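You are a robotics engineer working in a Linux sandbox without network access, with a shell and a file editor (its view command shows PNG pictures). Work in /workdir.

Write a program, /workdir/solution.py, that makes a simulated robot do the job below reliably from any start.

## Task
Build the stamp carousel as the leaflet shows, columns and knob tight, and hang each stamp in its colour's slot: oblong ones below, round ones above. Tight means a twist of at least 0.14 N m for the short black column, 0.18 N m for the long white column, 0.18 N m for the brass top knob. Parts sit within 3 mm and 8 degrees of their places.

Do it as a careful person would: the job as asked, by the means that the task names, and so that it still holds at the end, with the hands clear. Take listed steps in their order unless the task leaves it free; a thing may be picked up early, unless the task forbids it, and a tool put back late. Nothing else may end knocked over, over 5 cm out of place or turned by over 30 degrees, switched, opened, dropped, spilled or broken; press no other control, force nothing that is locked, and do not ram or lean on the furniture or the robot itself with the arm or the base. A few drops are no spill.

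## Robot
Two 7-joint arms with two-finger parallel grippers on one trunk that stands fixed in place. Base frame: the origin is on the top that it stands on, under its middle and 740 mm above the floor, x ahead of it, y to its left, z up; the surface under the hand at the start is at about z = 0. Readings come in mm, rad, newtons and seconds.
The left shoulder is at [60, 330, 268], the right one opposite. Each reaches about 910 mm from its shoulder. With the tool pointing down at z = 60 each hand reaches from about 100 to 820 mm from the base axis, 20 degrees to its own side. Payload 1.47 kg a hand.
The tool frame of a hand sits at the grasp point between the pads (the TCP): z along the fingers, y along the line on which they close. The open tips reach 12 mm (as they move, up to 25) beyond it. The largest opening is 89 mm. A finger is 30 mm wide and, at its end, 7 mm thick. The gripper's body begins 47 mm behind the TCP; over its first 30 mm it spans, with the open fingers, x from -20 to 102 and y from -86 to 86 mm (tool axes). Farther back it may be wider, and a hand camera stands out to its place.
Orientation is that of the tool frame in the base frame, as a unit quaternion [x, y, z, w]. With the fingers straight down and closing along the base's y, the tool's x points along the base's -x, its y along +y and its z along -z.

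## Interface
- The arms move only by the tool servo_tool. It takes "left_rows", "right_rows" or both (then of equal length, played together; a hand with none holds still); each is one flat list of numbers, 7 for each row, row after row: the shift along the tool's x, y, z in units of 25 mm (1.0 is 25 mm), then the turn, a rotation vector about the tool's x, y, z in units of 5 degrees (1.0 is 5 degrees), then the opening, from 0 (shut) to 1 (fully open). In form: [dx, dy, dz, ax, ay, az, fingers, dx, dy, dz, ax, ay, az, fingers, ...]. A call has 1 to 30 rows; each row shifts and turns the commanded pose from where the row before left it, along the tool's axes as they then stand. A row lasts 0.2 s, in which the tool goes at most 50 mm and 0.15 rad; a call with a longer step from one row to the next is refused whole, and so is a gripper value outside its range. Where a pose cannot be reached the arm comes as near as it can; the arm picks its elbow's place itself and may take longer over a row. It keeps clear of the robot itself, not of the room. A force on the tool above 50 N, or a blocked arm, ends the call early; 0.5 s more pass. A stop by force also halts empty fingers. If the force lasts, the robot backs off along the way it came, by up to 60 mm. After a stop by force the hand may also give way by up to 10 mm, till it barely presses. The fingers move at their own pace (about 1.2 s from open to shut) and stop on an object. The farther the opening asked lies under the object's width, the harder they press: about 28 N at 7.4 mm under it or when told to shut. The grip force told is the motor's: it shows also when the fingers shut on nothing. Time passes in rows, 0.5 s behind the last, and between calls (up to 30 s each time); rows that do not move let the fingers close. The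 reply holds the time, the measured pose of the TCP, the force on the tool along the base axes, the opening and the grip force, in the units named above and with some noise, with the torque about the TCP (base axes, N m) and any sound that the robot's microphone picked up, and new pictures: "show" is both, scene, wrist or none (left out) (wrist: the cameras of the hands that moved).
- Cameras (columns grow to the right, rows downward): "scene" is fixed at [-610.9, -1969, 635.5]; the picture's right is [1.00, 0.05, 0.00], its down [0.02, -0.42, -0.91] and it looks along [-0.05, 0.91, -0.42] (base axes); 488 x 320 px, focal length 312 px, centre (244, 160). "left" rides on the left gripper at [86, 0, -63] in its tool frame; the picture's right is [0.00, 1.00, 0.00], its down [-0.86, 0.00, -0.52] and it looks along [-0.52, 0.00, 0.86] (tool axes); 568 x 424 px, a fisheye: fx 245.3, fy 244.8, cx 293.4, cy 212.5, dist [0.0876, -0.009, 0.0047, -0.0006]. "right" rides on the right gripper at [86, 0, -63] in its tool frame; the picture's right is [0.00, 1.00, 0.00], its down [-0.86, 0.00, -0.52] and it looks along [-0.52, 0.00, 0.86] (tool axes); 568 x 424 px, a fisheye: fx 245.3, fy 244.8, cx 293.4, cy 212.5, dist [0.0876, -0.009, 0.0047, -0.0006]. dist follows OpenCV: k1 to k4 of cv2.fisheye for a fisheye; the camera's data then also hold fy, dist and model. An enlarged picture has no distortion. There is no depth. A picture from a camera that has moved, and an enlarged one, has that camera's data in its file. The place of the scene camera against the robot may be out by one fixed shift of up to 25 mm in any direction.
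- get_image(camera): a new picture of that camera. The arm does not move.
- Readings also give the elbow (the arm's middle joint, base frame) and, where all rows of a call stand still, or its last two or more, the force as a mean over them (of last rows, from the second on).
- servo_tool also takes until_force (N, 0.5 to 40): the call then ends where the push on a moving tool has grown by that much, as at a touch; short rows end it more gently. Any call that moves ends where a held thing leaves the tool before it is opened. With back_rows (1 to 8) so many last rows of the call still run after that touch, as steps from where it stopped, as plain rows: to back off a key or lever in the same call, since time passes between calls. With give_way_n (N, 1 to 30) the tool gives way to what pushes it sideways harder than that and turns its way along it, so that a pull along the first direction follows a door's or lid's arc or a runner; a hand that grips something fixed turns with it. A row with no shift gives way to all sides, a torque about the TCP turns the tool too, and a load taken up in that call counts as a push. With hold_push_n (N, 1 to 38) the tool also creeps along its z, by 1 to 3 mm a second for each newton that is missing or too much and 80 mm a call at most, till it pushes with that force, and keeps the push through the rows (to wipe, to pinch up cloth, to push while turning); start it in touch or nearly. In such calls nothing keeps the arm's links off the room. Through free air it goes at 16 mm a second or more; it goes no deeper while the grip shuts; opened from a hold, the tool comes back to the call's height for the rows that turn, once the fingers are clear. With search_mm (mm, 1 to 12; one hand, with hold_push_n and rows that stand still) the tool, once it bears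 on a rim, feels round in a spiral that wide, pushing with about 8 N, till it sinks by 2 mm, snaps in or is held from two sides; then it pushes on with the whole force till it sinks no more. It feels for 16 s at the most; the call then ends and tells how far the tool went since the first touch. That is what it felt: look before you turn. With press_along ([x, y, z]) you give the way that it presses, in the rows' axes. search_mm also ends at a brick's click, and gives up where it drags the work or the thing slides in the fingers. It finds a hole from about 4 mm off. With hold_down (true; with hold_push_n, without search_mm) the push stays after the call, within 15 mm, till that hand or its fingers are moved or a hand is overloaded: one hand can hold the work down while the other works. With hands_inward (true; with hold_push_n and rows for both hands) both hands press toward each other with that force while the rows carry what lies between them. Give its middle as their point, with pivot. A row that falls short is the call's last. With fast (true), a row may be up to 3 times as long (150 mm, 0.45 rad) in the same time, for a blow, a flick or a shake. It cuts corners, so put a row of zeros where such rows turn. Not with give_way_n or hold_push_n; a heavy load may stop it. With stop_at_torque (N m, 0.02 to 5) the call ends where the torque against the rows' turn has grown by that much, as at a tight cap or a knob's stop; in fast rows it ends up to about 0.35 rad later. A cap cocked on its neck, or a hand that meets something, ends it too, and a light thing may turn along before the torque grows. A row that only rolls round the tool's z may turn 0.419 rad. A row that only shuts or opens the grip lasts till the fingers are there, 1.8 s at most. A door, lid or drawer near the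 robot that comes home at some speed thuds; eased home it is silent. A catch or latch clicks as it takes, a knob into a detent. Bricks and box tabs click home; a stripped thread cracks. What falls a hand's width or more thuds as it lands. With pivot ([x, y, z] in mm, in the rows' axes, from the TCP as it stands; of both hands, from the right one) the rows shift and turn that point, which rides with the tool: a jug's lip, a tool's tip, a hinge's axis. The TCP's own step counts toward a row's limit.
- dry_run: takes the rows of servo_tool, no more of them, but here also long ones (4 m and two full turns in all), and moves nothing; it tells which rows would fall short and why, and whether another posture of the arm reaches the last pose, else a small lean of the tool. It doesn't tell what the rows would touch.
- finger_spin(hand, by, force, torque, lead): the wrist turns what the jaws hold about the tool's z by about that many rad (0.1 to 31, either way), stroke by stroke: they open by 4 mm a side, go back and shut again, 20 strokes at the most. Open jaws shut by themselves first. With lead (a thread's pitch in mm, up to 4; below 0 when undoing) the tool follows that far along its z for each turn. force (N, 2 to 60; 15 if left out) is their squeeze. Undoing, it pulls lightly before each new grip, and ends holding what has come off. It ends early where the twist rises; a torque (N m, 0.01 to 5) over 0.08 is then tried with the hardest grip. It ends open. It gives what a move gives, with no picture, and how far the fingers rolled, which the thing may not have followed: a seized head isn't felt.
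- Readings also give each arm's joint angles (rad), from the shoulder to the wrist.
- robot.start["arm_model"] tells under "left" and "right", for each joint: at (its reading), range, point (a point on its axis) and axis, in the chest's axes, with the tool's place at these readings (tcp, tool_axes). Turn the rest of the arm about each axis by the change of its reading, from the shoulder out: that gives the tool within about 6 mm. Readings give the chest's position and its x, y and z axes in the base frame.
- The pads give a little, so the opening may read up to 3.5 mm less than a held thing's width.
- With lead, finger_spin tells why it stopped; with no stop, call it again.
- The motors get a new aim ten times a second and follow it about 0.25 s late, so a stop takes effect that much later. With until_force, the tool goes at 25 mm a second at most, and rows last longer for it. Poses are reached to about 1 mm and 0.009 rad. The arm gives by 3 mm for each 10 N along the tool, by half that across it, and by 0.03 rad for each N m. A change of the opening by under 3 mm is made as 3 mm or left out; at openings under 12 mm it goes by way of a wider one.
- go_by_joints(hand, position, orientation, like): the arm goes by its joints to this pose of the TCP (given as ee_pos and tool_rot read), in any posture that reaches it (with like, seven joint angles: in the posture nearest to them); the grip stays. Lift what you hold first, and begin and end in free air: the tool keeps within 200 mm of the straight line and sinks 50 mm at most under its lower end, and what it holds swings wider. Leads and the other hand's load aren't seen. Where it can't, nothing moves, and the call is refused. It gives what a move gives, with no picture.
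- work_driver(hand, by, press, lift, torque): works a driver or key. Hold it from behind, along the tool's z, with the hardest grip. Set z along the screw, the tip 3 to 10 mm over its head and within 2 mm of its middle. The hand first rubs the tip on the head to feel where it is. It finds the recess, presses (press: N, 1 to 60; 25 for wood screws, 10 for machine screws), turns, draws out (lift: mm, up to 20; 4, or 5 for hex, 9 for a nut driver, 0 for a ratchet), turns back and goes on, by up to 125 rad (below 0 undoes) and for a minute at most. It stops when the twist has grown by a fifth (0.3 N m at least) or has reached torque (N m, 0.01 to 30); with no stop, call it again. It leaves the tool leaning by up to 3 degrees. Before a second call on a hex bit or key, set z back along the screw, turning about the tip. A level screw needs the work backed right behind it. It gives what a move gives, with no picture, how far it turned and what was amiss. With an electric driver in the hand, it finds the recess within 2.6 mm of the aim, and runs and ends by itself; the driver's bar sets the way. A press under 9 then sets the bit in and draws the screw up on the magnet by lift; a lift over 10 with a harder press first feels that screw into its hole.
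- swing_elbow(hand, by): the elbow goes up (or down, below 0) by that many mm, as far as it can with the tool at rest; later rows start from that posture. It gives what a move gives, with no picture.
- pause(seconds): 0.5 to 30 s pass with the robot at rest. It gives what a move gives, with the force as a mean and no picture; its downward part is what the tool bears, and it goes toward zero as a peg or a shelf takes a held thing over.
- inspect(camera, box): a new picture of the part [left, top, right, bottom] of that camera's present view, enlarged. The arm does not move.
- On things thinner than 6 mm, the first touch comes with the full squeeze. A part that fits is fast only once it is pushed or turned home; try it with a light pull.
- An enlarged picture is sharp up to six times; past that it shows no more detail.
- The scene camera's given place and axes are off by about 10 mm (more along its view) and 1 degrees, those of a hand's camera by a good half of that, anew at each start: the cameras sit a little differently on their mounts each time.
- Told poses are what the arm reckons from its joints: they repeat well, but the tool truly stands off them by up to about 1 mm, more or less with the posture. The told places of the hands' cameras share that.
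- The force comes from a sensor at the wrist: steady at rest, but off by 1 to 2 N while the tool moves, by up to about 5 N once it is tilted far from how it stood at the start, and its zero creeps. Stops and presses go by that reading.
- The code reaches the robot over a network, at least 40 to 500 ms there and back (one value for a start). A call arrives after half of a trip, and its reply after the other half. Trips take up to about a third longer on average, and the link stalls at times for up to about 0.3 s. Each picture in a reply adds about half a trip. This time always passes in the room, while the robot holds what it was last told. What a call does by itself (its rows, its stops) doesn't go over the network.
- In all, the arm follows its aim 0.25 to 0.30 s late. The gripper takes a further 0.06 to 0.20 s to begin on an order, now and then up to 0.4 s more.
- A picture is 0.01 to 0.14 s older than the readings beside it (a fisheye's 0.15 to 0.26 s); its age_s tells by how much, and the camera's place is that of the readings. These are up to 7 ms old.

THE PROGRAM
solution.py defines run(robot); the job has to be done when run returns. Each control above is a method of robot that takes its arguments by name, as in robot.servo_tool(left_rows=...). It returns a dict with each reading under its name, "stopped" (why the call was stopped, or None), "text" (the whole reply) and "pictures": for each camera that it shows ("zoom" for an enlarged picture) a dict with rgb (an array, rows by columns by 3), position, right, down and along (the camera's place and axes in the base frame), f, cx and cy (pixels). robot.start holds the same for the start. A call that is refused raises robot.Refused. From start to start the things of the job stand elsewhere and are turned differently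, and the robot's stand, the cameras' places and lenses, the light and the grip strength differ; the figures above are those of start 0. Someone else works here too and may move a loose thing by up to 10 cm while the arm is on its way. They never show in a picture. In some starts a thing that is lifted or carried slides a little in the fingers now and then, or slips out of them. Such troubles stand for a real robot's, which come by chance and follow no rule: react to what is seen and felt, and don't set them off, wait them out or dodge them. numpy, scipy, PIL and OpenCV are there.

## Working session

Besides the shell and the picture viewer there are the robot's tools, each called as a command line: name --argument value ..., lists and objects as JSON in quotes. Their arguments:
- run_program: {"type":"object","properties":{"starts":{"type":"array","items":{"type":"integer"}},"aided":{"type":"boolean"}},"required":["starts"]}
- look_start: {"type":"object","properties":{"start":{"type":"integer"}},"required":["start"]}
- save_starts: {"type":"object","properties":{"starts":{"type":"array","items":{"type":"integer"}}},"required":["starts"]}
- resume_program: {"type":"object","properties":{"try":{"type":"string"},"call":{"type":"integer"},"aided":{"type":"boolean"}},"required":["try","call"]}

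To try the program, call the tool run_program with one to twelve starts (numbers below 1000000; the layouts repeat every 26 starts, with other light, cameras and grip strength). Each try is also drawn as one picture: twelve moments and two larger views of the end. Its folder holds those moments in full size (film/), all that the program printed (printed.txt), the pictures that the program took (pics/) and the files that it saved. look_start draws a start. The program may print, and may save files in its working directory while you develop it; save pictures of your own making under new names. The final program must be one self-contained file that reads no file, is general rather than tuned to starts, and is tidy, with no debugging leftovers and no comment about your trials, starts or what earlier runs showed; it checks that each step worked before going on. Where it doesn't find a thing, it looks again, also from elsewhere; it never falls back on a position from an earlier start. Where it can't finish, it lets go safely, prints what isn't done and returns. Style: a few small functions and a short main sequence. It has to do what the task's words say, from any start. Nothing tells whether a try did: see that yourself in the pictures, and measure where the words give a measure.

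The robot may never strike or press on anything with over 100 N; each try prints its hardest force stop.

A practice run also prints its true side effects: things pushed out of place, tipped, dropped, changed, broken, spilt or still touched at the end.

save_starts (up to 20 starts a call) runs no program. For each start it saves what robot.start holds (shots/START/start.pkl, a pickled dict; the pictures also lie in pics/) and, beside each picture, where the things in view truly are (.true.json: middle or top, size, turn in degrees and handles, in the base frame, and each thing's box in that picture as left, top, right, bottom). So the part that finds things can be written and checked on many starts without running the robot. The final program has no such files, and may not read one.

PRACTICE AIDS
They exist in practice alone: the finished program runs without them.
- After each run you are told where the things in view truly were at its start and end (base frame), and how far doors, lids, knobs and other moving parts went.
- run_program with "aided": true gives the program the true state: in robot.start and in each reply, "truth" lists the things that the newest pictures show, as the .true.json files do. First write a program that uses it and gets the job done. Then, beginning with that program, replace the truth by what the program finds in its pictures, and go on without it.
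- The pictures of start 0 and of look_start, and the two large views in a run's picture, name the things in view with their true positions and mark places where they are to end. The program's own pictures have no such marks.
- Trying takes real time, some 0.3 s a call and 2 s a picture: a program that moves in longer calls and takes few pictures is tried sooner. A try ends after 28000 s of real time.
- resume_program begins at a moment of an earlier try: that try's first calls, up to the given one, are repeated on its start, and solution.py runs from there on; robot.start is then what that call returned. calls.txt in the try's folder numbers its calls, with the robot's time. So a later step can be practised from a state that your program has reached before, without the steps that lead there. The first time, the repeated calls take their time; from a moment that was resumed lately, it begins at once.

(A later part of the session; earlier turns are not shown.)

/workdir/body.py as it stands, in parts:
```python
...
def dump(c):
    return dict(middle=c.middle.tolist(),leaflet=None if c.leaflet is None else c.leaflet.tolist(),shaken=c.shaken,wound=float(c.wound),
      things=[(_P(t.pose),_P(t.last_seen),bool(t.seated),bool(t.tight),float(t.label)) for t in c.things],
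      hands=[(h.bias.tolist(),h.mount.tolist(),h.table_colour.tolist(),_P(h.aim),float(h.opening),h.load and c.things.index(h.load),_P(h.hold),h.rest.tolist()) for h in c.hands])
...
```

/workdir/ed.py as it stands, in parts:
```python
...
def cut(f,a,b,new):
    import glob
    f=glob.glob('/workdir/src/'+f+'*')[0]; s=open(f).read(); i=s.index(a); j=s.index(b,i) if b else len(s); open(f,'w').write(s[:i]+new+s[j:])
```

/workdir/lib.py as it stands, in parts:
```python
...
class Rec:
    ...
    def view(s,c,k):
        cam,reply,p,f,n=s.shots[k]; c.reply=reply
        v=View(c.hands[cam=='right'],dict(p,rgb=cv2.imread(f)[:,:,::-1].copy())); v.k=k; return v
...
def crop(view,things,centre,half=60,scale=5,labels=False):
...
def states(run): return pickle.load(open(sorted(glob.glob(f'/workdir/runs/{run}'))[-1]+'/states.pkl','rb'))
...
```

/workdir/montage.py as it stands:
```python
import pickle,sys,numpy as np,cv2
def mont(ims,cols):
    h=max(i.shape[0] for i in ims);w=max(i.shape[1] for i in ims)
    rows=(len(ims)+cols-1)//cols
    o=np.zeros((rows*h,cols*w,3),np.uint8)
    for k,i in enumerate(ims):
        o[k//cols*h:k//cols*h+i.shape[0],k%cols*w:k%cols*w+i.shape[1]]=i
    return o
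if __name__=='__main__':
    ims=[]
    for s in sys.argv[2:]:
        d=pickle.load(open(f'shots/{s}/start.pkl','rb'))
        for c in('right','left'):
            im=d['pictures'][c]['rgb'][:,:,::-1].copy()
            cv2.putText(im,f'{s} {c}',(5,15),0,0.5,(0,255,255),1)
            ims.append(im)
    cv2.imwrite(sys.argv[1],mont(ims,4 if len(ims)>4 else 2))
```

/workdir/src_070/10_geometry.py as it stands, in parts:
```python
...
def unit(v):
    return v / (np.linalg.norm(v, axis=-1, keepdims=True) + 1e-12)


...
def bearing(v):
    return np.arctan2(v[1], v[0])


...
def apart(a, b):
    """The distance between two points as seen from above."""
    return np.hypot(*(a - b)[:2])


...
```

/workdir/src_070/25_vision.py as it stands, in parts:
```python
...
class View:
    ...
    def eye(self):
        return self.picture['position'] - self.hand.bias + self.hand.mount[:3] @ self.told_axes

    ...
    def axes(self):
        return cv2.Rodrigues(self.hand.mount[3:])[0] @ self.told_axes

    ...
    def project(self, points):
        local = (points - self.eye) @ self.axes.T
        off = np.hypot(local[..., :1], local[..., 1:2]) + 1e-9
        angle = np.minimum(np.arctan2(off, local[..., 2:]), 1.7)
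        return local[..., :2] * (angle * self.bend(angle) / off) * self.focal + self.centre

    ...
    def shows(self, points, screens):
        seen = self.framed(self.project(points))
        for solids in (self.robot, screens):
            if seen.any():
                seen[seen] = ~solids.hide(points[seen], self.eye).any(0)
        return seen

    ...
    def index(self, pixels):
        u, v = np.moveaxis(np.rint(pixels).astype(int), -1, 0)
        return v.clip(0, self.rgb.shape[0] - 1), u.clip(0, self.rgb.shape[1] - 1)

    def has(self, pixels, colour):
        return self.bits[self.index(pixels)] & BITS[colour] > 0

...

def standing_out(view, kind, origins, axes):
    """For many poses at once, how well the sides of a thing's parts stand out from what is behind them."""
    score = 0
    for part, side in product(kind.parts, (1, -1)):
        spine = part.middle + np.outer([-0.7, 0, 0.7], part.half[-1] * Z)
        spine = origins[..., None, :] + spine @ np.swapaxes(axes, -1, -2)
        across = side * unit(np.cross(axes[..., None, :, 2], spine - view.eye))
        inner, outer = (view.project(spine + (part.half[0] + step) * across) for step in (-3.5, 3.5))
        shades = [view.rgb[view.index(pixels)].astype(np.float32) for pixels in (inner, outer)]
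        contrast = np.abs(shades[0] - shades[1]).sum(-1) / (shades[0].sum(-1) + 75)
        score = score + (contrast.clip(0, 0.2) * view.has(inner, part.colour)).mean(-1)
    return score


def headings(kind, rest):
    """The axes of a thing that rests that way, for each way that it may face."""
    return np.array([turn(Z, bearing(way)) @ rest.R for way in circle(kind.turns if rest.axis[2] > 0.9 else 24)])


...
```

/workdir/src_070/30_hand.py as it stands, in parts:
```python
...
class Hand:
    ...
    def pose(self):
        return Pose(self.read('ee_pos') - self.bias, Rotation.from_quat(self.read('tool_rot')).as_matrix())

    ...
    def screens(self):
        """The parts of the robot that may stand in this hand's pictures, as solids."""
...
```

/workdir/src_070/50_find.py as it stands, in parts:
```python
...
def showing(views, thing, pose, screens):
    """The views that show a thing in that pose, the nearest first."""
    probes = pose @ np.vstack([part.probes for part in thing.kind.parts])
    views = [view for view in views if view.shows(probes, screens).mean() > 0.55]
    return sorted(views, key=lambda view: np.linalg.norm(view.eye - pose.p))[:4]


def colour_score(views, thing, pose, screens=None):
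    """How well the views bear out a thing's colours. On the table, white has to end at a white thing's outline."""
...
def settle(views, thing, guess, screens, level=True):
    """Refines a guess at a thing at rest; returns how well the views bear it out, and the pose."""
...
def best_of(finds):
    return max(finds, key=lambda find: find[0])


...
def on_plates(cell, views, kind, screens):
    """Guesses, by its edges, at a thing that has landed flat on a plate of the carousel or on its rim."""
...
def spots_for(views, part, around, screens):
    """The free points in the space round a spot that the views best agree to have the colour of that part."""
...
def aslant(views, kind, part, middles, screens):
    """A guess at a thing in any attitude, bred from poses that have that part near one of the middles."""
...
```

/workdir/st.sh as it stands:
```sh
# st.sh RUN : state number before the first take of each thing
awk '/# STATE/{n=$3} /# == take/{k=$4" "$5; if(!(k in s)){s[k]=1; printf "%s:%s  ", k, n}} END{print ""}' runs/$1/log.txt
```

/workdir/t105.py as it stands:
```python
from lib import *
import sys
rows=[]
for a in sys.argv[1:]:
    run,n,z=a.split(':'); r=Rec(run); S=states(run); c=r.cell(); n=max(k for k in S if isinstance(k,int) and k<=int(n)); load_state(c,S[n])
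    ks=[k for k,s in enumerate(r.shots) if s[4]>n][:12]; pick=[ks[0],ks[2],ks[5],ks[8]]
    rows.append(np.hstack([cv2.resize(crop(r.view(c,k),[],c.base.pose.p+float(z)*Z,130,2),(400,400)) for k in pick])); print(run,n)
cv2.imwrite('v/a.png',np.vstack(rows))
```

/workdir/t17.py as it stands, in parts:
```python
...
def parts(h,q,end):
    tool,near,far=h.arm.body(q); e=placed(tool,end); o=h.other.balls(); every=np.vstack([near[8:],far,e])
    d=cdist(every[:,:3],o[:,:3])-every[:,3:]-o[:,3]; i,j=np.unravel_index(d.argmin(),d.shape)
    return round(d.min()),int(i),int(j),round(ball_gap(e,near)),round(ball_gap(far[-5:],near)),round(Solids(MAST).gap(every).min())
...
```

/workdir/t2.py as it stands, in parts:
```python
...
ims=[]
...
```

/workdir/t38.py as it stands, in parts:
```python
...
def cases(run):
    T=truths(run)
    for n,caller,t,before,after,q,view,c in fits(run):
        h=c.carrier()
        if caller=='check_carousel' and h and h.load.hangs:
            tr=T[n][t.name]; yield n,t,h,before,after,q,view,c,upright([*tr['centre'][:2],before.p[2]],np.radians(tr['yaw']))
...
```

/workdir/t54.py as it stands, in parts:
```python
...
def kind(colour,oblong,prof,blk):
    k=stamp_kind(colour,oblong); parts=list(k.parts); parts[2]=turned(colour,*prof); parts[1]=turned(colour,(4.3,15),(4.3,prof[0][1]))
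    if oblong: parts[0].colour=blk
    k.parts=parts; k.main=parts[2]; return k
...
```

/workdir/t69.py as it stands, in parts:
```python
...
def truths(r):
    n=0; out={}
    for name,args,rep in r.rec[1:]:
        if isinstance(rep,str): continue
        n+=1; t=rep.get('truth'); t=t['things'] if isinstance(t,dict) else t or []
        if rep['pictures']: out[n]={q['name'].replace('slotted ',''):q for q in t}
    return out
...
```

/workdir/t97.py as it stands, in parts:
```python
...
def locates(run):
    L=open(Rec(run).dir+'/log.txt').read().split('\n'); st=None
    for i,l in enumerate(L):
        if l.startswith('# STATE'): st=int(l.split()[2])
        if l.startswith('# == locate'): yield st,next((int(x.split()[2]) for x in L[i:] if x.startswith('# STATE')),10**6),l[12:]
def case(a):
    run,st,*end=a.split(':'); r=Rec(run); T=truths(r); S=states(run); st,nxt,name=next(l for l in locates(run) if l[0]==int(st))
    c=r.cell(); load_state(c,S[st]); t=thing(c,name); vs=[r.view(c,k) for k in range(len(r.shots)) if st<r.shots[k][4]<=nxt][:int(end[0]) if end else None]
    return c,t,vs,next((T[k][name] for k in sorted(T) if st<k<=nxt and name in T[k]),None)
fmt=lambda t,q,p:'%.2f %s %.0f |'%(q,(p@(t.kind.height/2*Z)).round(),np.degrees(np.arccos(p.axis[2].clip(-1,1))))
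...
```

View /workdir/runs/070_start411/film.png

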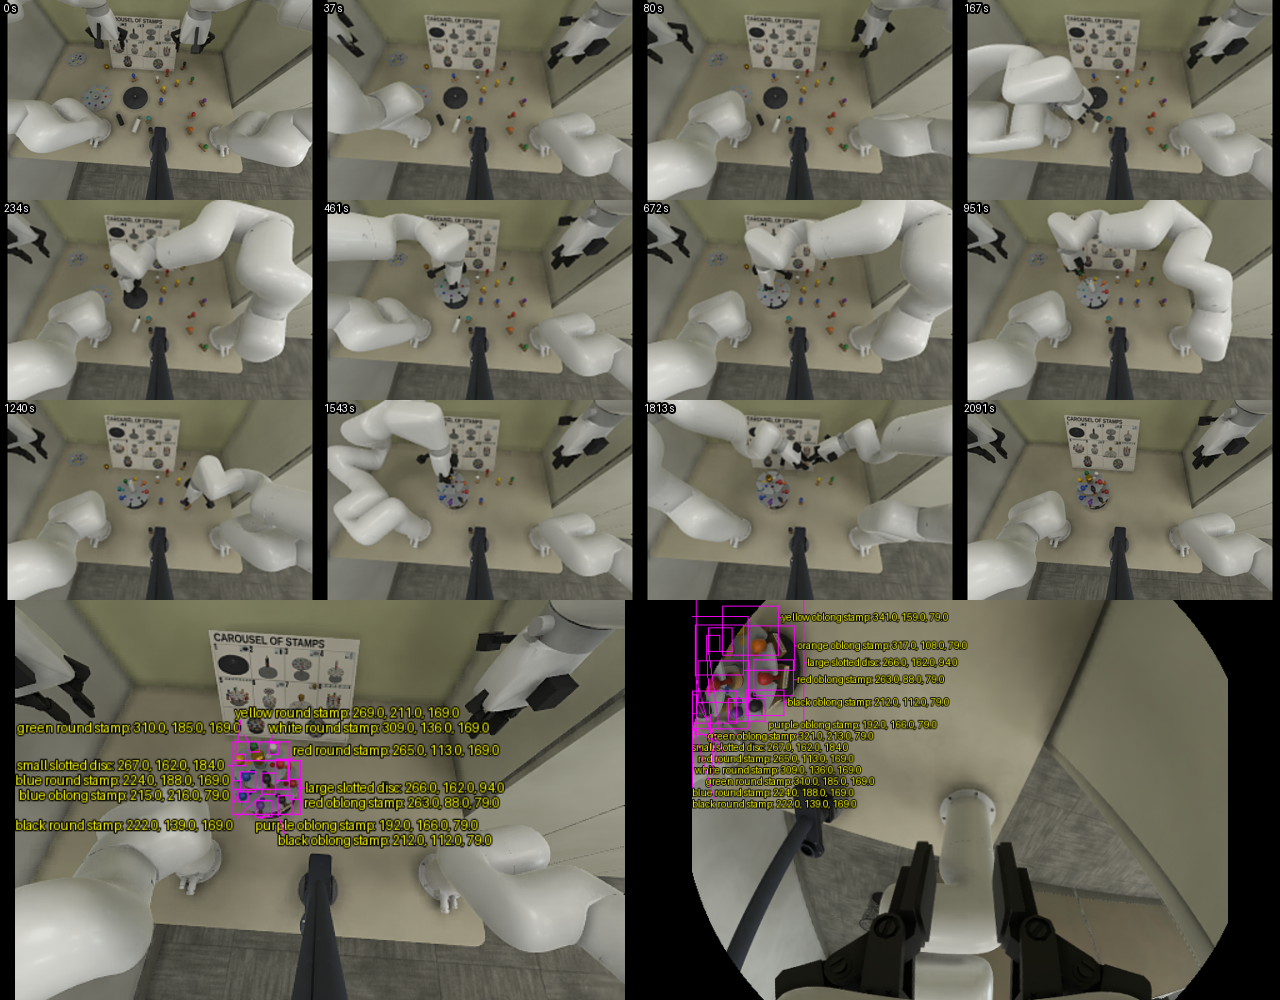

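```bash
cd /workdir && grep -n "DROP\|!!" runs/069_start35/log.txt | head -20; sh st.sh 069_start35 | tail -12; python3 t105.py 069_start29:242:110 069_start35:490:100 069_start40:269:100; sed -n 60,200p lib.py
```

```text
73:# !! Trying again: the short black column is not where it was.
117:# DROP short black column
180:# DROP large disc
183:# !! Trying again: the large disc slipped out of the fingers.
251:# !! Trying again: the long white column is not where it was.
271:# DROP long white column
274:# !! Trying again: the long white column slipped out of the fingers.
533:# DROP blue oblong stamp
536:# !! Trying again: the blue oblong stamp slipped out of the fingers.
632:# !! Trying again: no hand gets at the blue oblong stamp.
668:# !! Trying again: no hand gets at the blue oblong stamp.
705:# !! Trying again: no hand gets at the blue oblong stamp.
743:# !! Trying again: no hand gets at the blue oblong stamp.
809:# !! Trying again: no hand gets at the blue oblong stamp.
845:# !! Trying again: no hand gets at the blue oblong stamp.
882:# !! Trying again: no hand gets at the blue oblong stamp.
919:# !! Trying again: no hand gets at the blue oblong stamp.
957:# !! Trying again: no hand gets at the blue oblong stamp.
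993:# !! Trying again: no hand gets at the blue oblong stamp.
1030:# !! Trying again: no hand gets at the blue oblong stamp.
short black:57  green round:128  large disc:145  long white:211  red oblong:306  orange oblong:332  yellow oblong:357  green oblong:392  teal oblong:416  blue oblong:442  purple oblong:682  black oblong:707  small disc:730  brass knob:770  red round:815  white round:839  yellow round:1017  blue round:1047  black round:1072  
069_start29 242
069_start35 458
069_start40 269
        else:
            s+=f' {t.pose.p.round()} ax{t.pose.axis.round(1)}'
            if t.name in T:
                tr=T[t.name]; s+=f" err{(t.pose.p[:2]-tr['centre'][:2])}"
                if 'oblong' in t.name: s+=' dyaw %.0f lab %.1f'%(np.degrees(wrap(t.pose.yaw-np.radians(tr['yaw']-90))),t.label)
                if 'disc' in t.name: s+=' dyaw %.1f'%np.degrees(wrap(t.pose.yaw-np.radians(tr['yaw'])))
        if finds: s+=' | '+' '.join('%.2f%s'%(r,'*' if p is t.pose else '' if p.axis[2]>.9 else 'L') for r,th,p in sorted(finds,key=lambda f:-f[0]) if th is t)
        o.append(s)
    return '\n'.join(o)
def crop(view,things,centre,half=60,scale=5,labels=False):
    u,v=np.rint(view.project(np.array(centre,float))).astype(int); k=int(half)
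    im=draw(view,things,scale); pad=k*scale
    im=cv2.copyMakeBorder(im,pad,pad,pad,pad,0); u=int(np.clip(u,0,567)); v=int(np.clip(v,0,423))
    out=im[v*scale:(v+2*k)*scale,u*scale:(u+2*k)*scale]
    if labels:
        lm=cv2.copyMakeBorder(cv2.resize(labelmap(view),None,fx=scale,fy=scale,interpolation=0),pad,pad,pad,pad,0)
        out=np.hstack([out,lm[v*scale:(v+2*k)*scale,u*scale:(u+2*k)*scale]])
    return out
def prepare(run,mid=None):
    r=Rec(run); c=r.cell()
    if mid is None:
        for k in range(5):
            q,p=base_in(c,r.view(c,k))
            if q>.4: break
        mid=p.p[:2]
    c.middle=np.array([*mid,0.]); c.base.pose=Pose(c.middle)
    vs=[r.view(c,k) for k in range(len(r.shots))]
    ps=[calibrate(c,h,[v for v in vs if v.hand is h]) for h in c.hands]
    c.base.pose=ps[0]; c.hands[1].bias=ps[1].p-ps[0].p
    return r,c,vs
def thing(c,name): return next(t for t in c.things if name in t.name)
def load_state(c,s):
    U=lambda p: None if p is None else Pose(p[0],np.array(p[1]))
    c.middle=np.array(s['middle']); c.leaflet=np.array(s.get('leaflet') or c.middle+[219,-20,0])
    for t,(a,b,d,e,f) in zip(c.things,s['things']): t.pose,t.last_seen,t.seated,t.tight,t.label=U(a),U(b),d,e,f
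    for h,(a,b,tc,d,e,f,g,i) in zip(c.hands,s['hands']):
        h.bias,h.mount,h.table_colour,h.aim,h.opening,h.load,h.hold,h.rest=np.array(a),np.array(b),np.float32(tc),U(d),e,f and c.things[f],U(g),np.array(i)
def states(run): return pickle.load(open(sorted(glob.glob(f'/workdir/runs/{run}'))[-1]+'/states.pkl','rb'))
def surveyed(run):
    r=Rec(run); c=r.cell(); S=states(run); n=min(k for k in S if isinstance(k,int)); load_state(c,S[n]); poses=[t.pose for t in c.things]
    for t in c.things[1:]: t.pose=None
    vs=[r.view(c,k) for k in range(len(r.shots)) if r.shots[k][4]<=n]
    for t,p in zip(c.things,poses): t.pose=p
    return r,c,vs
def fits(run):
    "yields (caller, thing, before, after, q, view) for the close fits of a run"
    r=Rec(run); c=r.cell()
    for k,v in states(run).items():
        if not isinstance(k,int):
            load_state(c,v[7]); yield k[0],v[1],thing(c,v[2]),Pose(v[3][0],np.array(v[3][1])),Pose(v[4][0],np.array(v[4][1])),v[5],(lambda k=v[6]-1:r.view(c,k)),c
```

View /workdir/v/a.png

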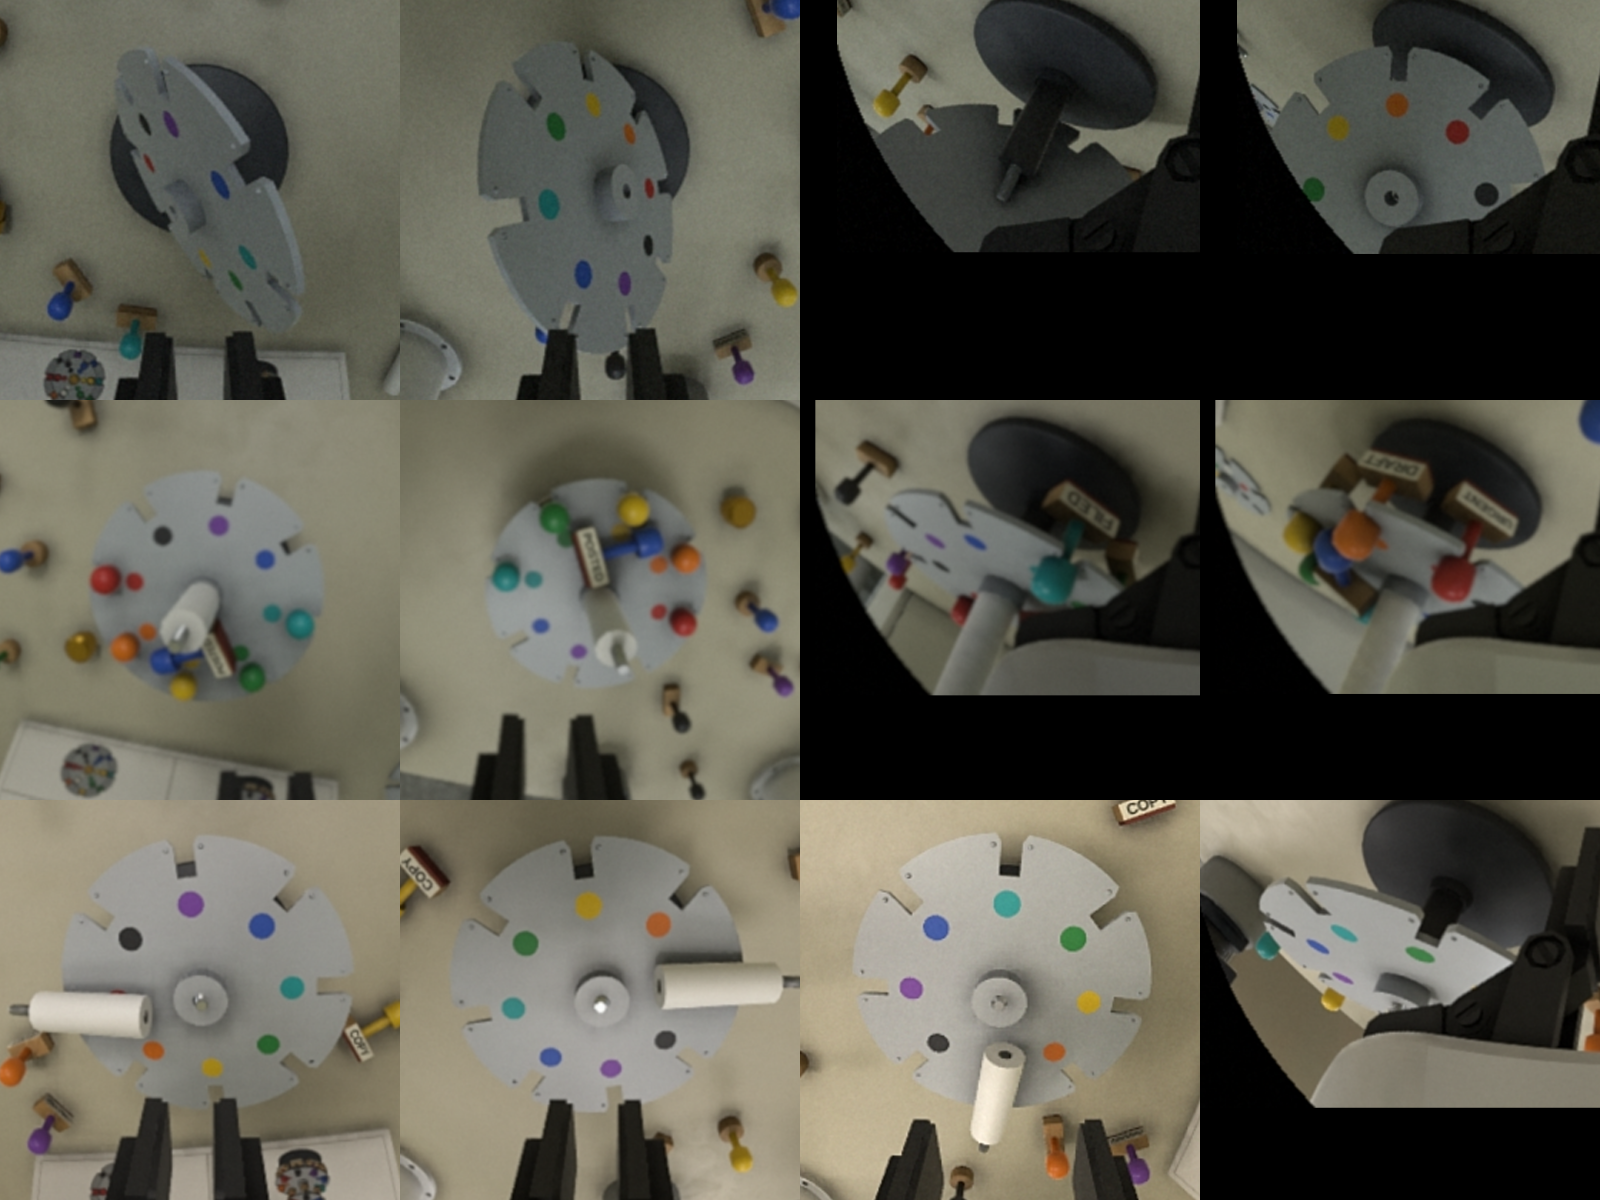

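```bash
cd /workdir && for d in runs/*; do if [ -f $d/printed.txt ] && ! grep -q "experiment" $d/solution.py 2>/dev/null; then n=$(wc -l < $d/calls.txt); s=$(grep -o "[a-z]* [a-z]* [a-z]* slipped" $d/printed.txt | sed 's/ slipped//; s/the //' | tr '\n' ';'); [ -n "$s" ] && echo "$(basename $d) $n: $s"; fi; done; ls runs | wc -l; for d in runs/*; do if [ -f $d/calls.txt ] && ! grep -q "experiment" $d/solution.py; then wc -l < $d/calls.txt; fi; done | awk '{s+=$1} END {print s, s/780}'
```

```text
034_start36 549: long white column;
040_start41 720: red round stamp;
041_start43 825: green oblong stamp;
041_start48 784: yellow oblong stamp;blue oblong stamp;
042_start52 758: white round stamp;
042_start56 781: red round stamp;black round stamp;
042_start57 1027: short black column;long white column;
042_start66 799: yellow round stamp;yellow round stamp;
046_start83 1058: teal oblong stamp;
046_start84 680: long white column;
046_start86 740: long white column;
047_start88 901: yellow oblong stamp;
047_start94 303: short black column;
051_start208 747: long white column;white round stamp;
051_start209 723: black oblong stamp;
051_start212 918: brass knob;
051_start226 844: short black column;small disc;red round stamp;
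051_start227 724: teal oblong stamp;
054_start263 876: purple oblong stamp;red round stamp;white round stamp;
054_start266 856: long white column;teal oblong stamp;small disc;yellow round stamp;
054_start273 667: short black column;red oblong stamp;red oblong stamp;orange oblong stamp;
054_start280 736: white round stamp;
054_start283 711: orange oblong stamp;
065_start317 1032: black round stamp;
065_start322 809: teal oblong stamp;
065_start333 756: short black column;
070_start407 818: short black column;long white column;white round stamp;
070_start411 916: short black column;purple oblong stamp;purple oblong stamp;white round stamp;
166
86905 111.417
```

```bash
cd /workdir && cat t97.py; grep -n "search\|DROP" runs/069_start40/log.txt | sed -n 20,45p | cut -c1-220; cat ed.py; cat t102.py
```

```text
# t97.py RUN:state[:end] ... : the new guesses on the views of a locate
from lib import *
from t69 import truths
import sys
def locates(run):
    L=open(Rec(run).dir+'/log.txt').read().split('\n'); st=None
    for i,l in enumerate(L):
        if l.startswith('# STATE'): st=int(l.split()[2])
        if l.startswith('# == locate'): yield st,next((int(x.split()[2]) for x in L[i:] if x.startswith('# STATE')),10**6),l[12:]
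def case(a):
    run,st,*end=a.split(':'); r=Rec(run); T=truths(r); S=states(run); st,nxt,name=next(l for l in locates(run) if l[0]==int(st))
    c=r.cell(); load_state(c,S[st]); t=thing(c,name); vs=[r.view(c,k) for k in range(len(r.shots)) if st<r.shots[k][4]<=nxt][:int(end[0]) if end else None]
    return c,t,vs,next((T[k][name] for k in sorted(T) if st<k<=nxt and name in T[k]),None)
fmt=lambda t,q,p:'%.2f %s %.0f |'%(q,(p@(t.kind.height/2*Z)).round(),np.degrees(np.arccos(p.axis[2].clip(-1,1))))
if __name__=='__main__':
  ims=[]
  for a in sys.argv[1:]:
    c,t,vs,tr=case(a); sc=c.screens(); near=[v for v in vs if apart(v.eye,c.base.pose.p)<320]
    print(a,t.name,len(near),'views; truth',tr and (tr['centre'],tr['tilt'],round(apart(np.array(tr['centre']),c.base.pose.p)))); F=[]
    for part in {t.kind.main,t.kind.parts[0]}:
        t0=time.process_time(); m=spots_for(near,part,c.base.pose.p,sc)
        if len(m):
            g=aslant(near,t.kind,part,m,sc); f=[settle(near,t,g,sc,l) for l in (True,False)]; F+=f
            print('   %-14s %.0fs'%(part.colour,time.process_time()-t0),m[:1],fmt(t,0,g),*[fmt(t,*x) for x in f])
    p=best_of(F)[1]; m=np.array(tr['centre'],float) if tr else p@(t.kind.height/2*Z)
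    for v in (sorted(vs,key=lambda v:np.linalg.norm(v.eye-m)-1000*v.shows(m[None],sc)[0])*4)[:4]: ims.append(crop(v,[(t,p)],m,50,3))
  cv2.imwrite('v/a.png',np.vstack([np.hstack(ims[k:k+4]) for k in range(0,len(ims),4)]))
114:# DROP short black column
205:# DROP yellow oblong stamp
249:# search yellow oblong stamp [411.4 136.7  10.7] ax[-0.5  0.9  0. ] yaw -118 lab 7.3 0.63* 0.60 0.59 0.59 0.58 0.58 0.58 0.57 0.56 0.52 0.48 0.47 0.40 0.39 0.38 0.35 0.34 0.33 0.33 0.33 0.32 0.32 0.26 0.25 0.22 0.14 
326:# DROP long white column
356:# search long white column LOST 0.27 0.26 0.25 0.24 0.24 0.23 0.14 0.14 0.13 0.13 0.12 0.11 0.11 0.10 0.06 0.03 0.03 0.02 0.02 0.02 0.01 0.01 0.01 0.01 0.00 0.00 0.00 0.00 0.00 0.00 0.00 0.00 0.00 0.00 0.00 0.00 0.00
379:# search long white column LOST 0.31 0.29 0.29 0.27 0.27 0.26 0.19 0.16 0.13 0.13 0.13 0.12 0.12 0.11 0.11 0.11 0.10 0.06 0.05 0.05 0.05 0.04 0.04 0.03 0.03 0.03 0.03 0.03 0.02 0.02 0.02 0.02 0.02 0.00 0.00 0.00 0.00
414:# search long white column LOST 0.31 0.29 0.27 0.27 0.27 0.26 0.20 0.19 0.17 0.13 0.13 0.12 0.12 0.12 0.11 0.11 0.10 0.09 0.08 0.08 0.08 0.07 0.06 0.04 0.04 0.04 0.04 0.04 0.03 0.03 0.02 0.02 0.02 0.02 0.02 0.02 0.02
445:# search long white column LOST 0.31 0.30 0.29 0.26 0.26 0.26 0.22 0.20 0.19 0.19 0.18 0.18 0.13 0.12 0.11 0.11 0.10 0.10 0.10 0.09 0.09 0.08 0.08 0.07 0.06 0.06 0.05 0.05 0.05 0.05 0.05 0.04 0.04 0.04 0.04 0.03 0.03
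482:# search long white column LOST 0.43 0.28 0.25 0.23 0.18 0.18 0.18 0.18 0.17 0.17 0.16 0.15 0.15 0.15 0.14 0.13 0.12 0.11 0.11 0.10 0.09 0.09 0.08 0.08 0.08 0.08 0.08 0.08 0.08 0.07 0.07 0.07 0.07 0.06 0.06 0.06 0.05
518:# search long white column LOST 0.43 0.28 0.25 0.23 0.18 0.18 0.18 0.18 0.17 0.17 0.16 0.15 0.15 0.15 0.14 0.13 0.12 0.11 0.11 0.11 0.10 0.10 0.09 0.09 0.08 0.08 0.08 0.08 0.08 0.07 0.07 0.06 0.06 0.06 0.05 0.05 0.05
553:# search long white column LOST 0.43 0.28 0.25 0.23 0.18 0.18 0.17 0.17 0.16 0.15 0.15 0.15 0.13 0.12 0.10 0.08 0.08 0.08 0.08 0.08 0.07 0.07 0.07 0.07 0.07 0.06 0.06 0.06 0.06 0.06 0.05 0.05 0.05 0.04 0.04 0.04 0.04
582:# search long white column LOST 0.28 0.26 0.26 0.23 0.23 0.22 0.12 0.12 0.12 0.11 0.10 0.09 0.09 0.08 0.08 0.08 0.04 0.04 0.03 0.03 0.02 0.02 0.02 0.00 0.00 0.00 0.00 0.00 0.00 0.00 0.00 0.00 0.00 0.00 0.00 0.00 0.00
605:# search long white column LOST 0.29 0.28 0.27 0.27 0.27 0.26 0.20 0.20 0.18 0.17 0.15 0.14 0.13 0.13 0.12 0.11 0.11 0.07 0.07 0.07 0.06 0.05 0.05 0.03 0.02 0.02 0.02 0.01 0.00 0.00 0.00 0.00 0.00 0.00 0.00 0.00 0.00
639:# search long white column LOST 0.28 0.27 0.27 0.26 0.26 0.25 0.20 0.20 0.18 0.17 0.16 0.15 0.14 0.13 0.12 0.11 0.11 0.10 0.10 0.10 0.09 0.09 0.08 0.08 0.08 0.06 0.06 0.05 0.05 0.05 0.04 0.04 0.04 0.03 0.02 0.02 0.02
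670:# search long white column LOST 0.33 0.30 0.29 0.25 0.24 0.21 0.21 0.21 0.20 0.20 0.20 0.20 0.17 0.16 0.12 0.12 0.12 0.12 0.10 0.10 0.09 0.09 0.08 0.08 0.07 0.06 0.06 0.06 0.06 0.05 0.05 0.05 0.05 0.04 0.04 0.04 0.03
706:# search long white column LOST 0.28 0.24 0.22 0.21 0.20 0.20 0.19 0.18 0.18 0.17 0.16 0.16 0.15 0.14 0.12 0.12 0.12 0.12 0.12 0.12 0.10 0.10 0.10 0.10 0.09 0.09 0.08 0.08 0.08 0.07 0.07 0.07 0.07 0.06 0.06 0.06 0.05
741:# search long white column LOST 0.28 0.24 0.22 0.21 0.19 0.18 0.18 0.17 0.16 0.16 0.15 0.14 0.14 0.14 0.12 0.12 0.12 0.12 0.12 0.12 0.10 0.10 0.10 0.09 0.09 0.08 0.08 0.08 0.07 0.07 0.07 0.07 0.07 0.06 0.06 0.06 0.05
775:# search long white column LOST 0.28 0.24 0.22 0.21 0.19 0.18 0.18 0.17 0.16 0.16 0.16 0.16 0.15 0.14 0.14 0.14 0.12 0.12 0.12 0.12 0.10 0.09 0.09 0.08 0.08 0.07 0.07 0.07 0.07 0.07 0.07 0.06 0.06 0.06 0.06 0.05 0.05
804:# search long white column LOST 0.29 0.29 0.22 0.22 0.17 0.16 0.14 0.13 0.13 0.11 0.11 0.10 0.10 0.05 0.05 0.04 0.04 0.01 0.00 0.00 0.00 0.00 0.00 0.00 0.00 0.00 0.00 0.00 0.00 0.00 0.00 0.00 0.00 0.00 0.00 0.00 0.00
829:# search long white column LOST 0.33 0.30 0.28 0.27 0.24 0.23 0.22 0.20 0.18 0.16 0.15 0.14 0.11 0.11 0.09 0.07 0.07 0.07 0.07 0.06 0.06 0.06 0.06 0.06 0.06 0.05 0.05 0.05 0.04 0.04 0.04 0.03 0.03 0.03 0.03 0.03 0.03
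865:# search long white column LOST 0.31 0.29 0.28 0.27 0.23 0.22 0.18 0.16 0.16 0.15 0.15 0.14 0.13 0.12 0.11 0.11 0.10 0.09 0.07 0.06 0.06 0.05 0.05 0.05 0.05 0.05 0.05 0.05 0.05 0.05 0.05 0.04 0.04 0.04 0.04 0.04 0.04
898:# search long white column LOST 0.33 0.30 0.30 0.29 0.29 0.29 0.28 0.27 0.27 0.25 0.25 0.24 0.23 0.23 0.23 0.22 0.22 0.22 0.22 0.21 0.20 0.17 0.17 0.17 0.14 0.12 0.11 0.11 0.10 0.10 0.09 0.09 0.07 0.07 0.06 0.06 0.05
931:# search long white column LOST 0.43 0.33 0.30 0.30 0.29 0.29 0.29 0.28 0.27 0.27 0.27 0.24 0.23 0.23 0.22 0.22 0.22 0.22 0.18 0.16 0.16 0.15 0.15 0.14 0.14 0.14 0.13 0.12 0.12 0.09 0.09 0.09 0.08 0.08 0.08 0.07 0.07
951:# search long white column LOST 0.43 0.33 0.30 0.30 0.29 0.29 0.29 0.28 0.27 0.27 0.27 0.24 0.23 0.23 0.22 0.22 0.22 0.22 0.18 0.16 0.16 0.15 0.15 0.14 0.14 0.14 0.13 0.12 0.12 0.09 0.09 0.09 0.08 0.08 0.08 0.07 0.07
981:# search long white column LOST 0.43 0.33 0.29 0.28 0.27 0.24 0.18 0.16 0.16 0.15 0.15 0.14 0.14 0.14 0.13 0.13 0.11 0.11 0.09 0.09 0.09 0.09 0.09 0.09 0.08 0.08 0.08 0.07 0.07 0.07 0.07 0.06 0.06 0.06 0.05 0.05 0.05
1012:# search long white column LOST 0.43 0.33 0.29 0.28 0.27 0.24 0.18 0.16 0.16 0.15 0.15 0.14 0.13 0.11 0.11 0.09 0.08 0.08 0.08 0.08 0.07 0.07 0.07 0.06 0.06 0.05 0.05 0.05 0.05 0.05 0.05 0.05 0.05 0.04 0.04 0.04 0.0
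def sub(f,a,b):
    import glob
    f=glob.glob('/workdir/src/'+f+'*')[0]
    s=open(f).read(); assert s.count(a)==1,(f,s.count(a),a); open(f,'w').write(s.replace(a,b))
def cut(f,a,b,new):
    import glob
    f=glob.glob('/workdir/src/'+f+'*')[0]; s=open(f).read(); i=s.index(a); j=s.index(b,i) if b else len(s); open(f,'w').write(s[:i]+new+s[j:])
from lib import *
run='057_start279'; r=Rec(run); S=states(run)
for n,name in((618,'black oblong'),(842,'red round'),(1175,'yellow round')):
    c=r.cell(); load_state(c,S[n]); t=thing(c,name); t0=time.time(); t.pose=t.pose+max(0,-t.kind.lowest(t.pose))*Z
    print(t.pose.p,t.pose.R.round(2).tolist(),'lowest',t.kind.lowest(t.pose),[(o.name,o.pose.p.round().tolist()) for o in c.loose() if o is not t and apart(o.pose.p,t.pose.p)<150])
    try: p=choose_pick(c,t); print(n,p.thing.name,p.hand.name,p.width,p.opening,np.arccos(-p.tool().axis[2]).round(2),p.hold.p,p.hold.axis,round(time.time()-t0))
    except Trouble:
        t.pose=t.last_seen; sol=c.solids(t); G=list(grasps_at_bay(t,4)); gaps=[sol.gap(placed(g,hand_balls(round(w+8)))).min() for g,w in G]
        print(len(G),[(round(gaps[k]),round(G[k][1]),G[k][0].axis.round(1).tolist()) for k in np.argsort(gaps)[::-1][:6]])
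```

```bash
cd /workdir && cat > t106.py <<'E'
from t97 import *
c,t,vs,tr=case(sys.argv[1]); sc=c.screens(); near=[v for v in vs if apart(v.eye,c.base.pose.p)<320 and v.eye[2]<350][-14:]
print(len(near),tr and (tr['centre'],tr['tilt']),c.base.pose.p)
G=list(on_plates(c,near,t.kind,sc)); ims=[]
for part in {t.kind.main}:
    m=spots_for(near,part,c.base.pose.p,sc); print(m[:3])
    if len(m): G+=[aslant(near,t.kind,part,m,sc) for _ in range(2)]
F=[]
for g in G:
    f=[settle(near,t,g,sc,l) for l in (True,False)]; F+=f
    print(fmt(t,0,g),round(np.degrees(bearing(g.axis))),*[fmt(t,*x)+' col %.2f'%colour_score(showing(near,t,x[1],sc),t,x[1],sc) for x in f])
m=np.array(tr['centre'],float); p=best_of([f for f in F if np.linalg.norm(f[1]@(t.kind.height/2*Z)-m)<50] or F)[1]
for v in (sorted(vs,key=lambda v:np.linalg.norm(v.eye-m)-1000*v.shows(m[None],sc)[0])*4)[:4]: ims.append(crop(v,[(t,p)],m,70,3,labels=True))
cv2.imwrite('v/a.png',np.vstack([np.hstack(ims[k:k+2]) for k in range(0,len(ims),2)]))
E
python3 t106.py 069_start40:269:10
```

```text
10 ([320.0, -71.0, 95.0], 99) [318.2  10.8   0. ]
[[293.2  85.8 110. ]
 [258.2 -19.2 100. ]
 [293.2  75.8 110. ]]
0.00 [333. -29.  25.] 90 | -90 0.00 [333. -29.  25.] 90 | col 0.00 0.00 [333. -29.  25.] 90 | col 0.00
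0.00 [328. -59.  25.] 90 | 75 0.00 [328. -59.  25.] 90 | col 0.00 0.00 [328. -59.  25.] 90 | col 0.00
0.00 [343. -74.  25.] 90 | 105 0.00 [343. -74.  25.] 90 | col 0.00 0.00 [343. -74.  25.] 90 | col 0.00
0.00 [338. -39.  61.] 0 | 0 0.00 [338. -39.  61.] 0 | col 0.00 0.00 [338. -39.  61.] 0 | col 0.00
0.00 [328. -59.  61.] 0 | 0 0.00 [328. -59.  61.] 0 | col 0.00 0.00 [328. -59.  61.] 0 | col 0.00
0.00 [323. -19.  61.] 0 | 0 0.00 [323. -19.  61.] 0 | col 0.00 0.00 [323. -19.  61.] 0 | col 0.00
0.00 [319. -14. 102.] 90 | -75 0.27 [321. -17. 102.] 90 | col 0.90 0.29 [320. -17. 103.] 89 | col 0.91
0.00 [324. -34. 102.] 90 | 75 0.31 [324. -33. 102.] 90 | col 0.99 0.29 [323. -34.  99.] 84 | col 0.95
0.00 [319. -69. 102.] 90 | 75 0.22 [319. -68. 102.] 90 | col 0.84 0.22 [319. -68.  96.] 96 | col 0.77
0.00 [319. -39. 138.] 0 | 0 0.16 [322. -38. 138.] 0 | col 0.92 0.19 [321. -38. 142.] 3 | col 0.93
0.00 [324. -24. 138.] 0 | 0 0.23 [323. -27. 138.] 0 | col 0.94 0.22 [324. -26. 141.] 4 | col 0.95
0.00 [294. -44. 138.] 0 | 0 0.11 [295. -44. 138.] 0 | col 0.95 0.13 [295. -43. 136.] 4 | col 0.94
0.00 [298.  44. 103.] 90 | -86 0.27 [299.  50. 103.] 90 | col 0.96 0.25 [300.  50. 106.] 89 | col 0.94
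0.00 [305.  49. 103.] 90 | -45 0.21 [302.  50. 103.] 90 | col 1.00 0.22 [303.  51.  96.] 83 | col 0.92
```

View /workdir/v/a.png

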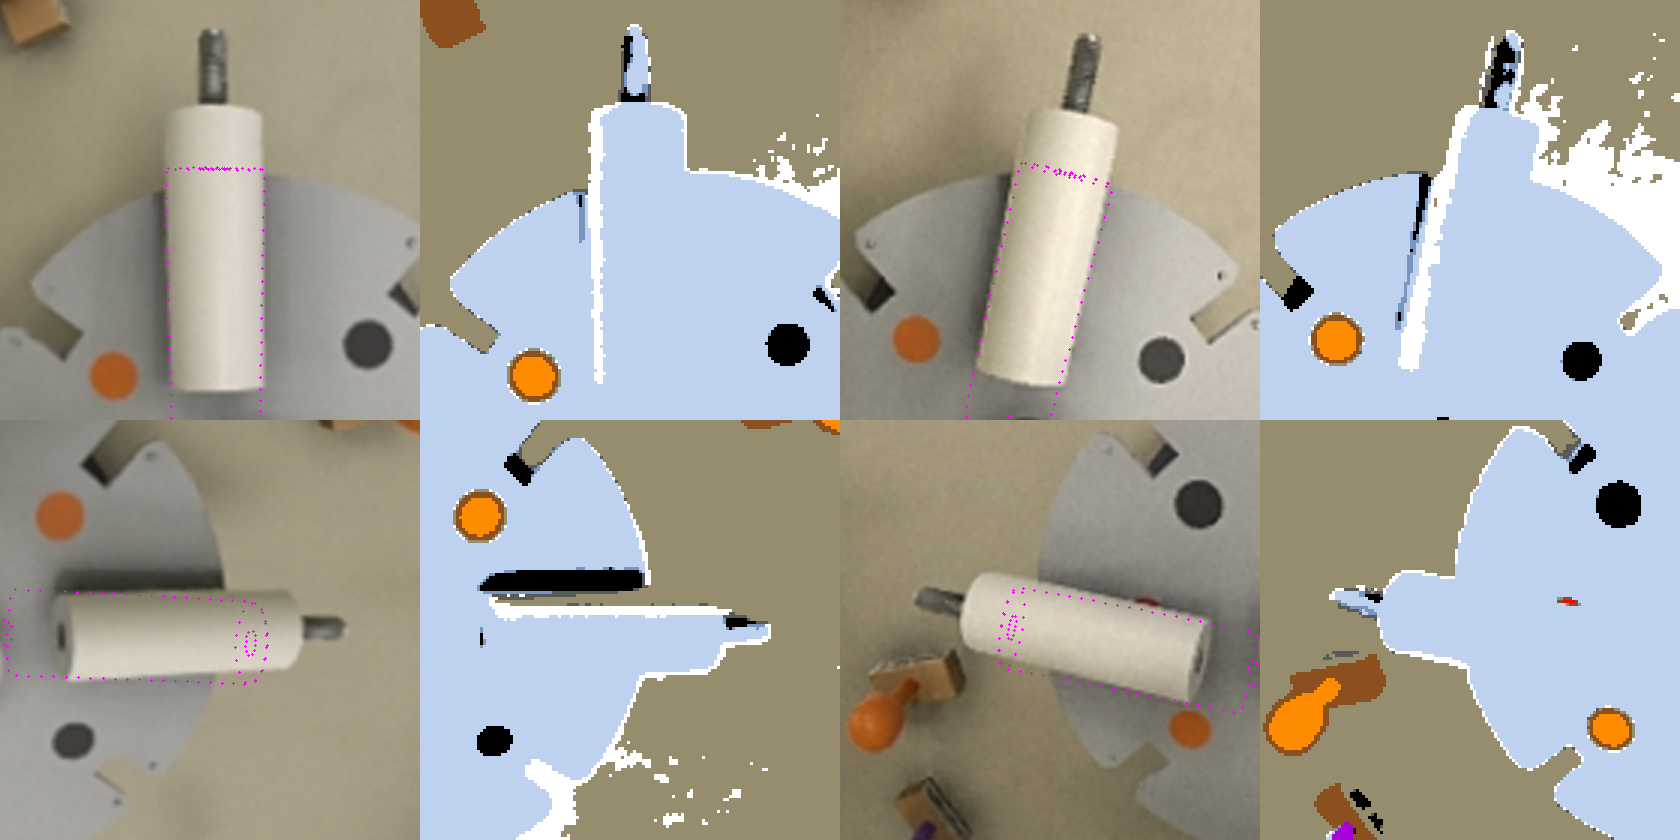

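```bash
cd /workdir && cat t69.py | head -20; cat > t107.py <<'E'
# list all locates with truth
from t97 import *
out=[]
for d in sorted(glob.glob('runs/*')):
    run=os.path.basename(d)
    if int(run[:3])<44 or not os.path.exists(d+'/rec.pkl') or not os.path.exists(d+'/states.pkl'): continue
    try: r=Rec(run); T=truths(r); S=states(run)
    except Exception as e: continue
    seen=set()
    for st,nxt,name in locates(run):
        tr=next((T[k][name] for k in sorted(T) if st<k<=nxt and name in T[k]),None)
        if not tr or st not in S: continue
        key=name,tuple(np.round(np.array(tr['centre'])/8))
        if key in seen: continue
        seen.add(key); b=np.array(S[st]['things'][0][0][0]); nv=sum(st<s[4]<=nxt for s in r.shots)
        out.append((run,st,name,round(apart(np.array(tr['centre'],float),b)),tr['centre'][2],tr['tilt'],nv))
pickle.dump(out,open('v/cases.pkl','wb'))
print(len(out))
for o in out:
    if o[3]<125 or 'disc' in o[2]: print(*o)
E
python3 t107.py
```

```text
# hung stamps: fit against truth
from lib import *
import sys
def truths(r):
    n=0; out={}
    for name,args,rep in r.rec[1:]:
        if isinstance(rep,str): continue
        n+=1; t=rep.get('truth'); t=t['things'] if isinstance(t,dict) else t or []
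        if rep['pictures']: out[n]={q['name'].replace('slotted ',''):q for q in t}
    return out
if __name__=='__main__':
  rows=[]
  for d in sorted(glob.glob('runs/04[0-2]*')):
    run=d[5:]; T=truths(Rec(run))
    for n,caller,t,a,b,q,vf,c in fits(run):
        if caller in('find_on_carousel','<listcomp>','check_target') and t.hangs and b.p[2]>30 and T:
            m=max(k for k in T if k<=n); tr=T[m].get(t.name); D=next((T[k][t.support.name] for k in sorted(T,key=lambda k:abs(k-m)) if t.support.name in T[k]),None)
            tr=tr or next((T[k][t.name] for k in sorted(T) if k>m and t.name in T[k]),None)
            if not D or not tr or tr['tilt']>45: continue
            v=vf(); shown=v.shows(b@t.kind.parts[0].probes,c.screens(t)).mean()
86
046_start80 709 black round stamp 50 169.0 0 8
046_start83 561 teal oblong stamp 107 33.0 0 4
046_start83 713 blue oblong stamp 75 79.0 0 3
046_start83 761 purple oblong stamp 75 79.0 0 4
046_start85 627 blue round stamp 49 169.0 0 4
046_start86 688 blue round stamp 49 169.0 0 4
047_start87 142 large disc 264 8.0 0 4
047_start94 114 short black column 36 58.0 4 19
048_start87 205 white round stamp 103 12.0 93 17
048_start87 305 green round stamp 88 123.0 0 17
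048_start87 467 yellow round stamp 112 33.0 0 4
048_start87 639 black round stamp 84 123.0 0 17
049_start93 1023 black round stamp 86 123.0 0 18
050_start97 88 short black column 35 58.0 4 8
050_start97 186 short black column 2 72.0 0 4
050_start98 95 short black column 59 28.0 102 4
057_start279 17 red oblong stamp 93 78.0 7 4
057_start279 92 orange oblong stamp 108 33.0 0 4
057_start279 274 green oblong stamp 109 33.0 0 4
057_start279 341 teal oblong stamp 107 33.0 0 4
057_start279 516 purple oblong stamp 102 33.0 0 4
057_start279 830 red round stamp 95 33.0 1 4
057_start279 1028 white round stamp 108 33.0 0 4
057_start279 1083 green round stamp 100 33.0 0 4
057_start279 1161 yellow round stamp 92 33.0 2 4
057_start279 1363 blue round stamp 108 12.0 93 4
057_start279 1432 black round stamp 82 123.0 0 4
057_start279 1684 orange oblong stamp 75 79.0 0 4
057_start279 1825 green oblong stamp 73 79.0 0 4
069_start29 215 large disc 264 8.0 0 4
069_start29 242 large disc 10 110.0 63 24
069_start32 402 yellow oblong stamp 76 79.0 0 4
069_start33 85 short black column 95 15.0 87 4
069_start33 229 large disc 2 94.0 0 4
069_start33 306 long white column 1 156.0 0 4
069_start33 469 green oblong stamp 76 79.0 0 4
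069_start33 743 white round stamp 53 169.0 0 4
069_start33 870 blue round stamp 114 12.0 93 4
069_start35 161 large disc 201 8.0 0 4
069_start35 458 blue oblong stamp 44 104.0 96 14
069_start35 949 green round stamp 86 123.0 0 14
069_start38 189 long white column 115 13.0 90 4
069_start38 598 blue oblong stamp 77 79.0 0 4
069_start38 675 small disc 244 8.0 0 4
069_start38 900 white round stamp 49 169.0 0 4
069_start38 959 yellow round stamp 51 169.0 0 4
069_start40 106 short black column 1 72.0 0 4
069_start40 269 long white column 82 95.0 99 34
```

```bash
cd /workdir && cat > e.py <<'E'
from ed import *
cut('25','def standing_out(','def headings(','''def standing_out(view, kind, origins, axes):
    """For many poses at once, how well the sides of a thing's parts, and its foot, stand out from what is behind."""
    score, along = 0, axes[..., None, :, 2]
    for part, side in [*product(kind.parts, (1, -1)), (kind.parts[0], 0)]:
        spine = part.middle + np.outer([-0.7, 0, 0.7] if side else [-1], part.half[-1] * Z)
        spine = origins[..., None, :] + spine @ np.swapaxes(axes, -1, -2)
        out = side * unit(np.cross(along, spine - view.eye)) if side else -along
        inner, outer = (view.project(spine + (abs(side) * part.half[0] + step) * out) for step in (-3.5, 3.5))
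        shades = [view.rgb[view.index(pixels)].astype(np.float32) for pixels in (inner, outer)]
        contrast = np.abs(shades[0] - shades[1]).sum(-1) / (shades[0].sum(-1) + 75)
        score = score + (contrast.clip(0, 0.2) * view.has(inner, part.colour)).mean(-1)
    return score


''')
E
PYTHONPATH=. python3 e.py; python3 t106.py 069_start40:269:10 | tail -8;  python3 t106.py 069_start40:269:4 | tail -8
```

```text
0.00 [319. -14. 102.] 90 | -75 0.27 [321. -17. 102.] 90 | col 0.90 0.29 [320. -17. 103.] 89 | col 0.91
0.00 [319. -49. 102.] 90 | 75 0.35 [322. -49. 102.] 90 | col 0.98 0.39 [322. -48.  98.] 81 | col 0.99
0.00 [319. -29. 102.] 90 | -75 0.27 [320. -28. 102.] 90 | col 0.87 0.28 [320. -28. 100.] 92 | col 0.88
0.00 [318.  11. 138.] 0 | 0 0.13 [319.  13. 138.] 0 | col 0.79 0.14 [321.  11. 131.] 1 | col 0.81
0.00 [319. -39. 138.] 0 | 0 0.16 [322. -38. 138.] 0 | col 0.92 0.19 [321. -38. 142.] 3 | col 0.93
0.00 [324. -24. 138.] 0 | 0 0.23 [323. -27. 138.] 0 | col 0.94 0.22 [324. -26. 141.] 4 | col 0.95
0.00 [295.  -4.  99.] 87 | -68 0.18 [294.  -4.  99.] 87 | col 0.98 0.18 [294.  -4.  96.] 91 | col 0.94
0.00 [294.  -6.  99.] 91 | -72 0.19 [293.  -5.  99.] 91 | col 1.00 0.17 [294.  -5.  93.] 100 | col 0.00
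0.00 [329. -29. 102.] 90 | -90 0.24 [324. -27. 102.] 90 | col 0.89 0.24 [324. -27. 102.] 89 | col 0.89
0.00 [319. -54. 102.] 90 | -90 0.26 [321. -52. 102.] 90 | col 0.95 0.27 [321. -52.  97.] 97 | col 0.93
0.00 [319. -14. 102.] 90 | -75 0.25 [321. -17. 102.] 90 | col 0.90 0.23 [321. -17. 101.] 87 | col 0.88
0.00 [329. -19. 138.] 0 | 0 0.11 [330. -17. 138.] 0 | col 0.92 0.12 [330. -17. 143.] 2 | col 0.87
0.00 [318.  11. 138.] 0 | 0 0.11 [321.  12. 138.] 0 | col 0.81 0.13 [318.  12. 138.] 5 | col 0.81
0.00 [364. -29. 138.] 0 | 0 0.13 [361. -26. 138.] 0 | col 0.68 0.16 [362. -28. 130.] 3 | col 0.69
0.00 [322. -10. 114.] 114 | -75 0.19 [321. -12. 114.] 114 | col 0.99 0.19 [320. -10. 115.] 121 | col 0.99
0.00 [323.  -9. 114.] 113 | -77 0.18 [323. -12. 114.] 113 | col 0.99 0.18 [322. -11. 112.] 116 | col 0.99
```

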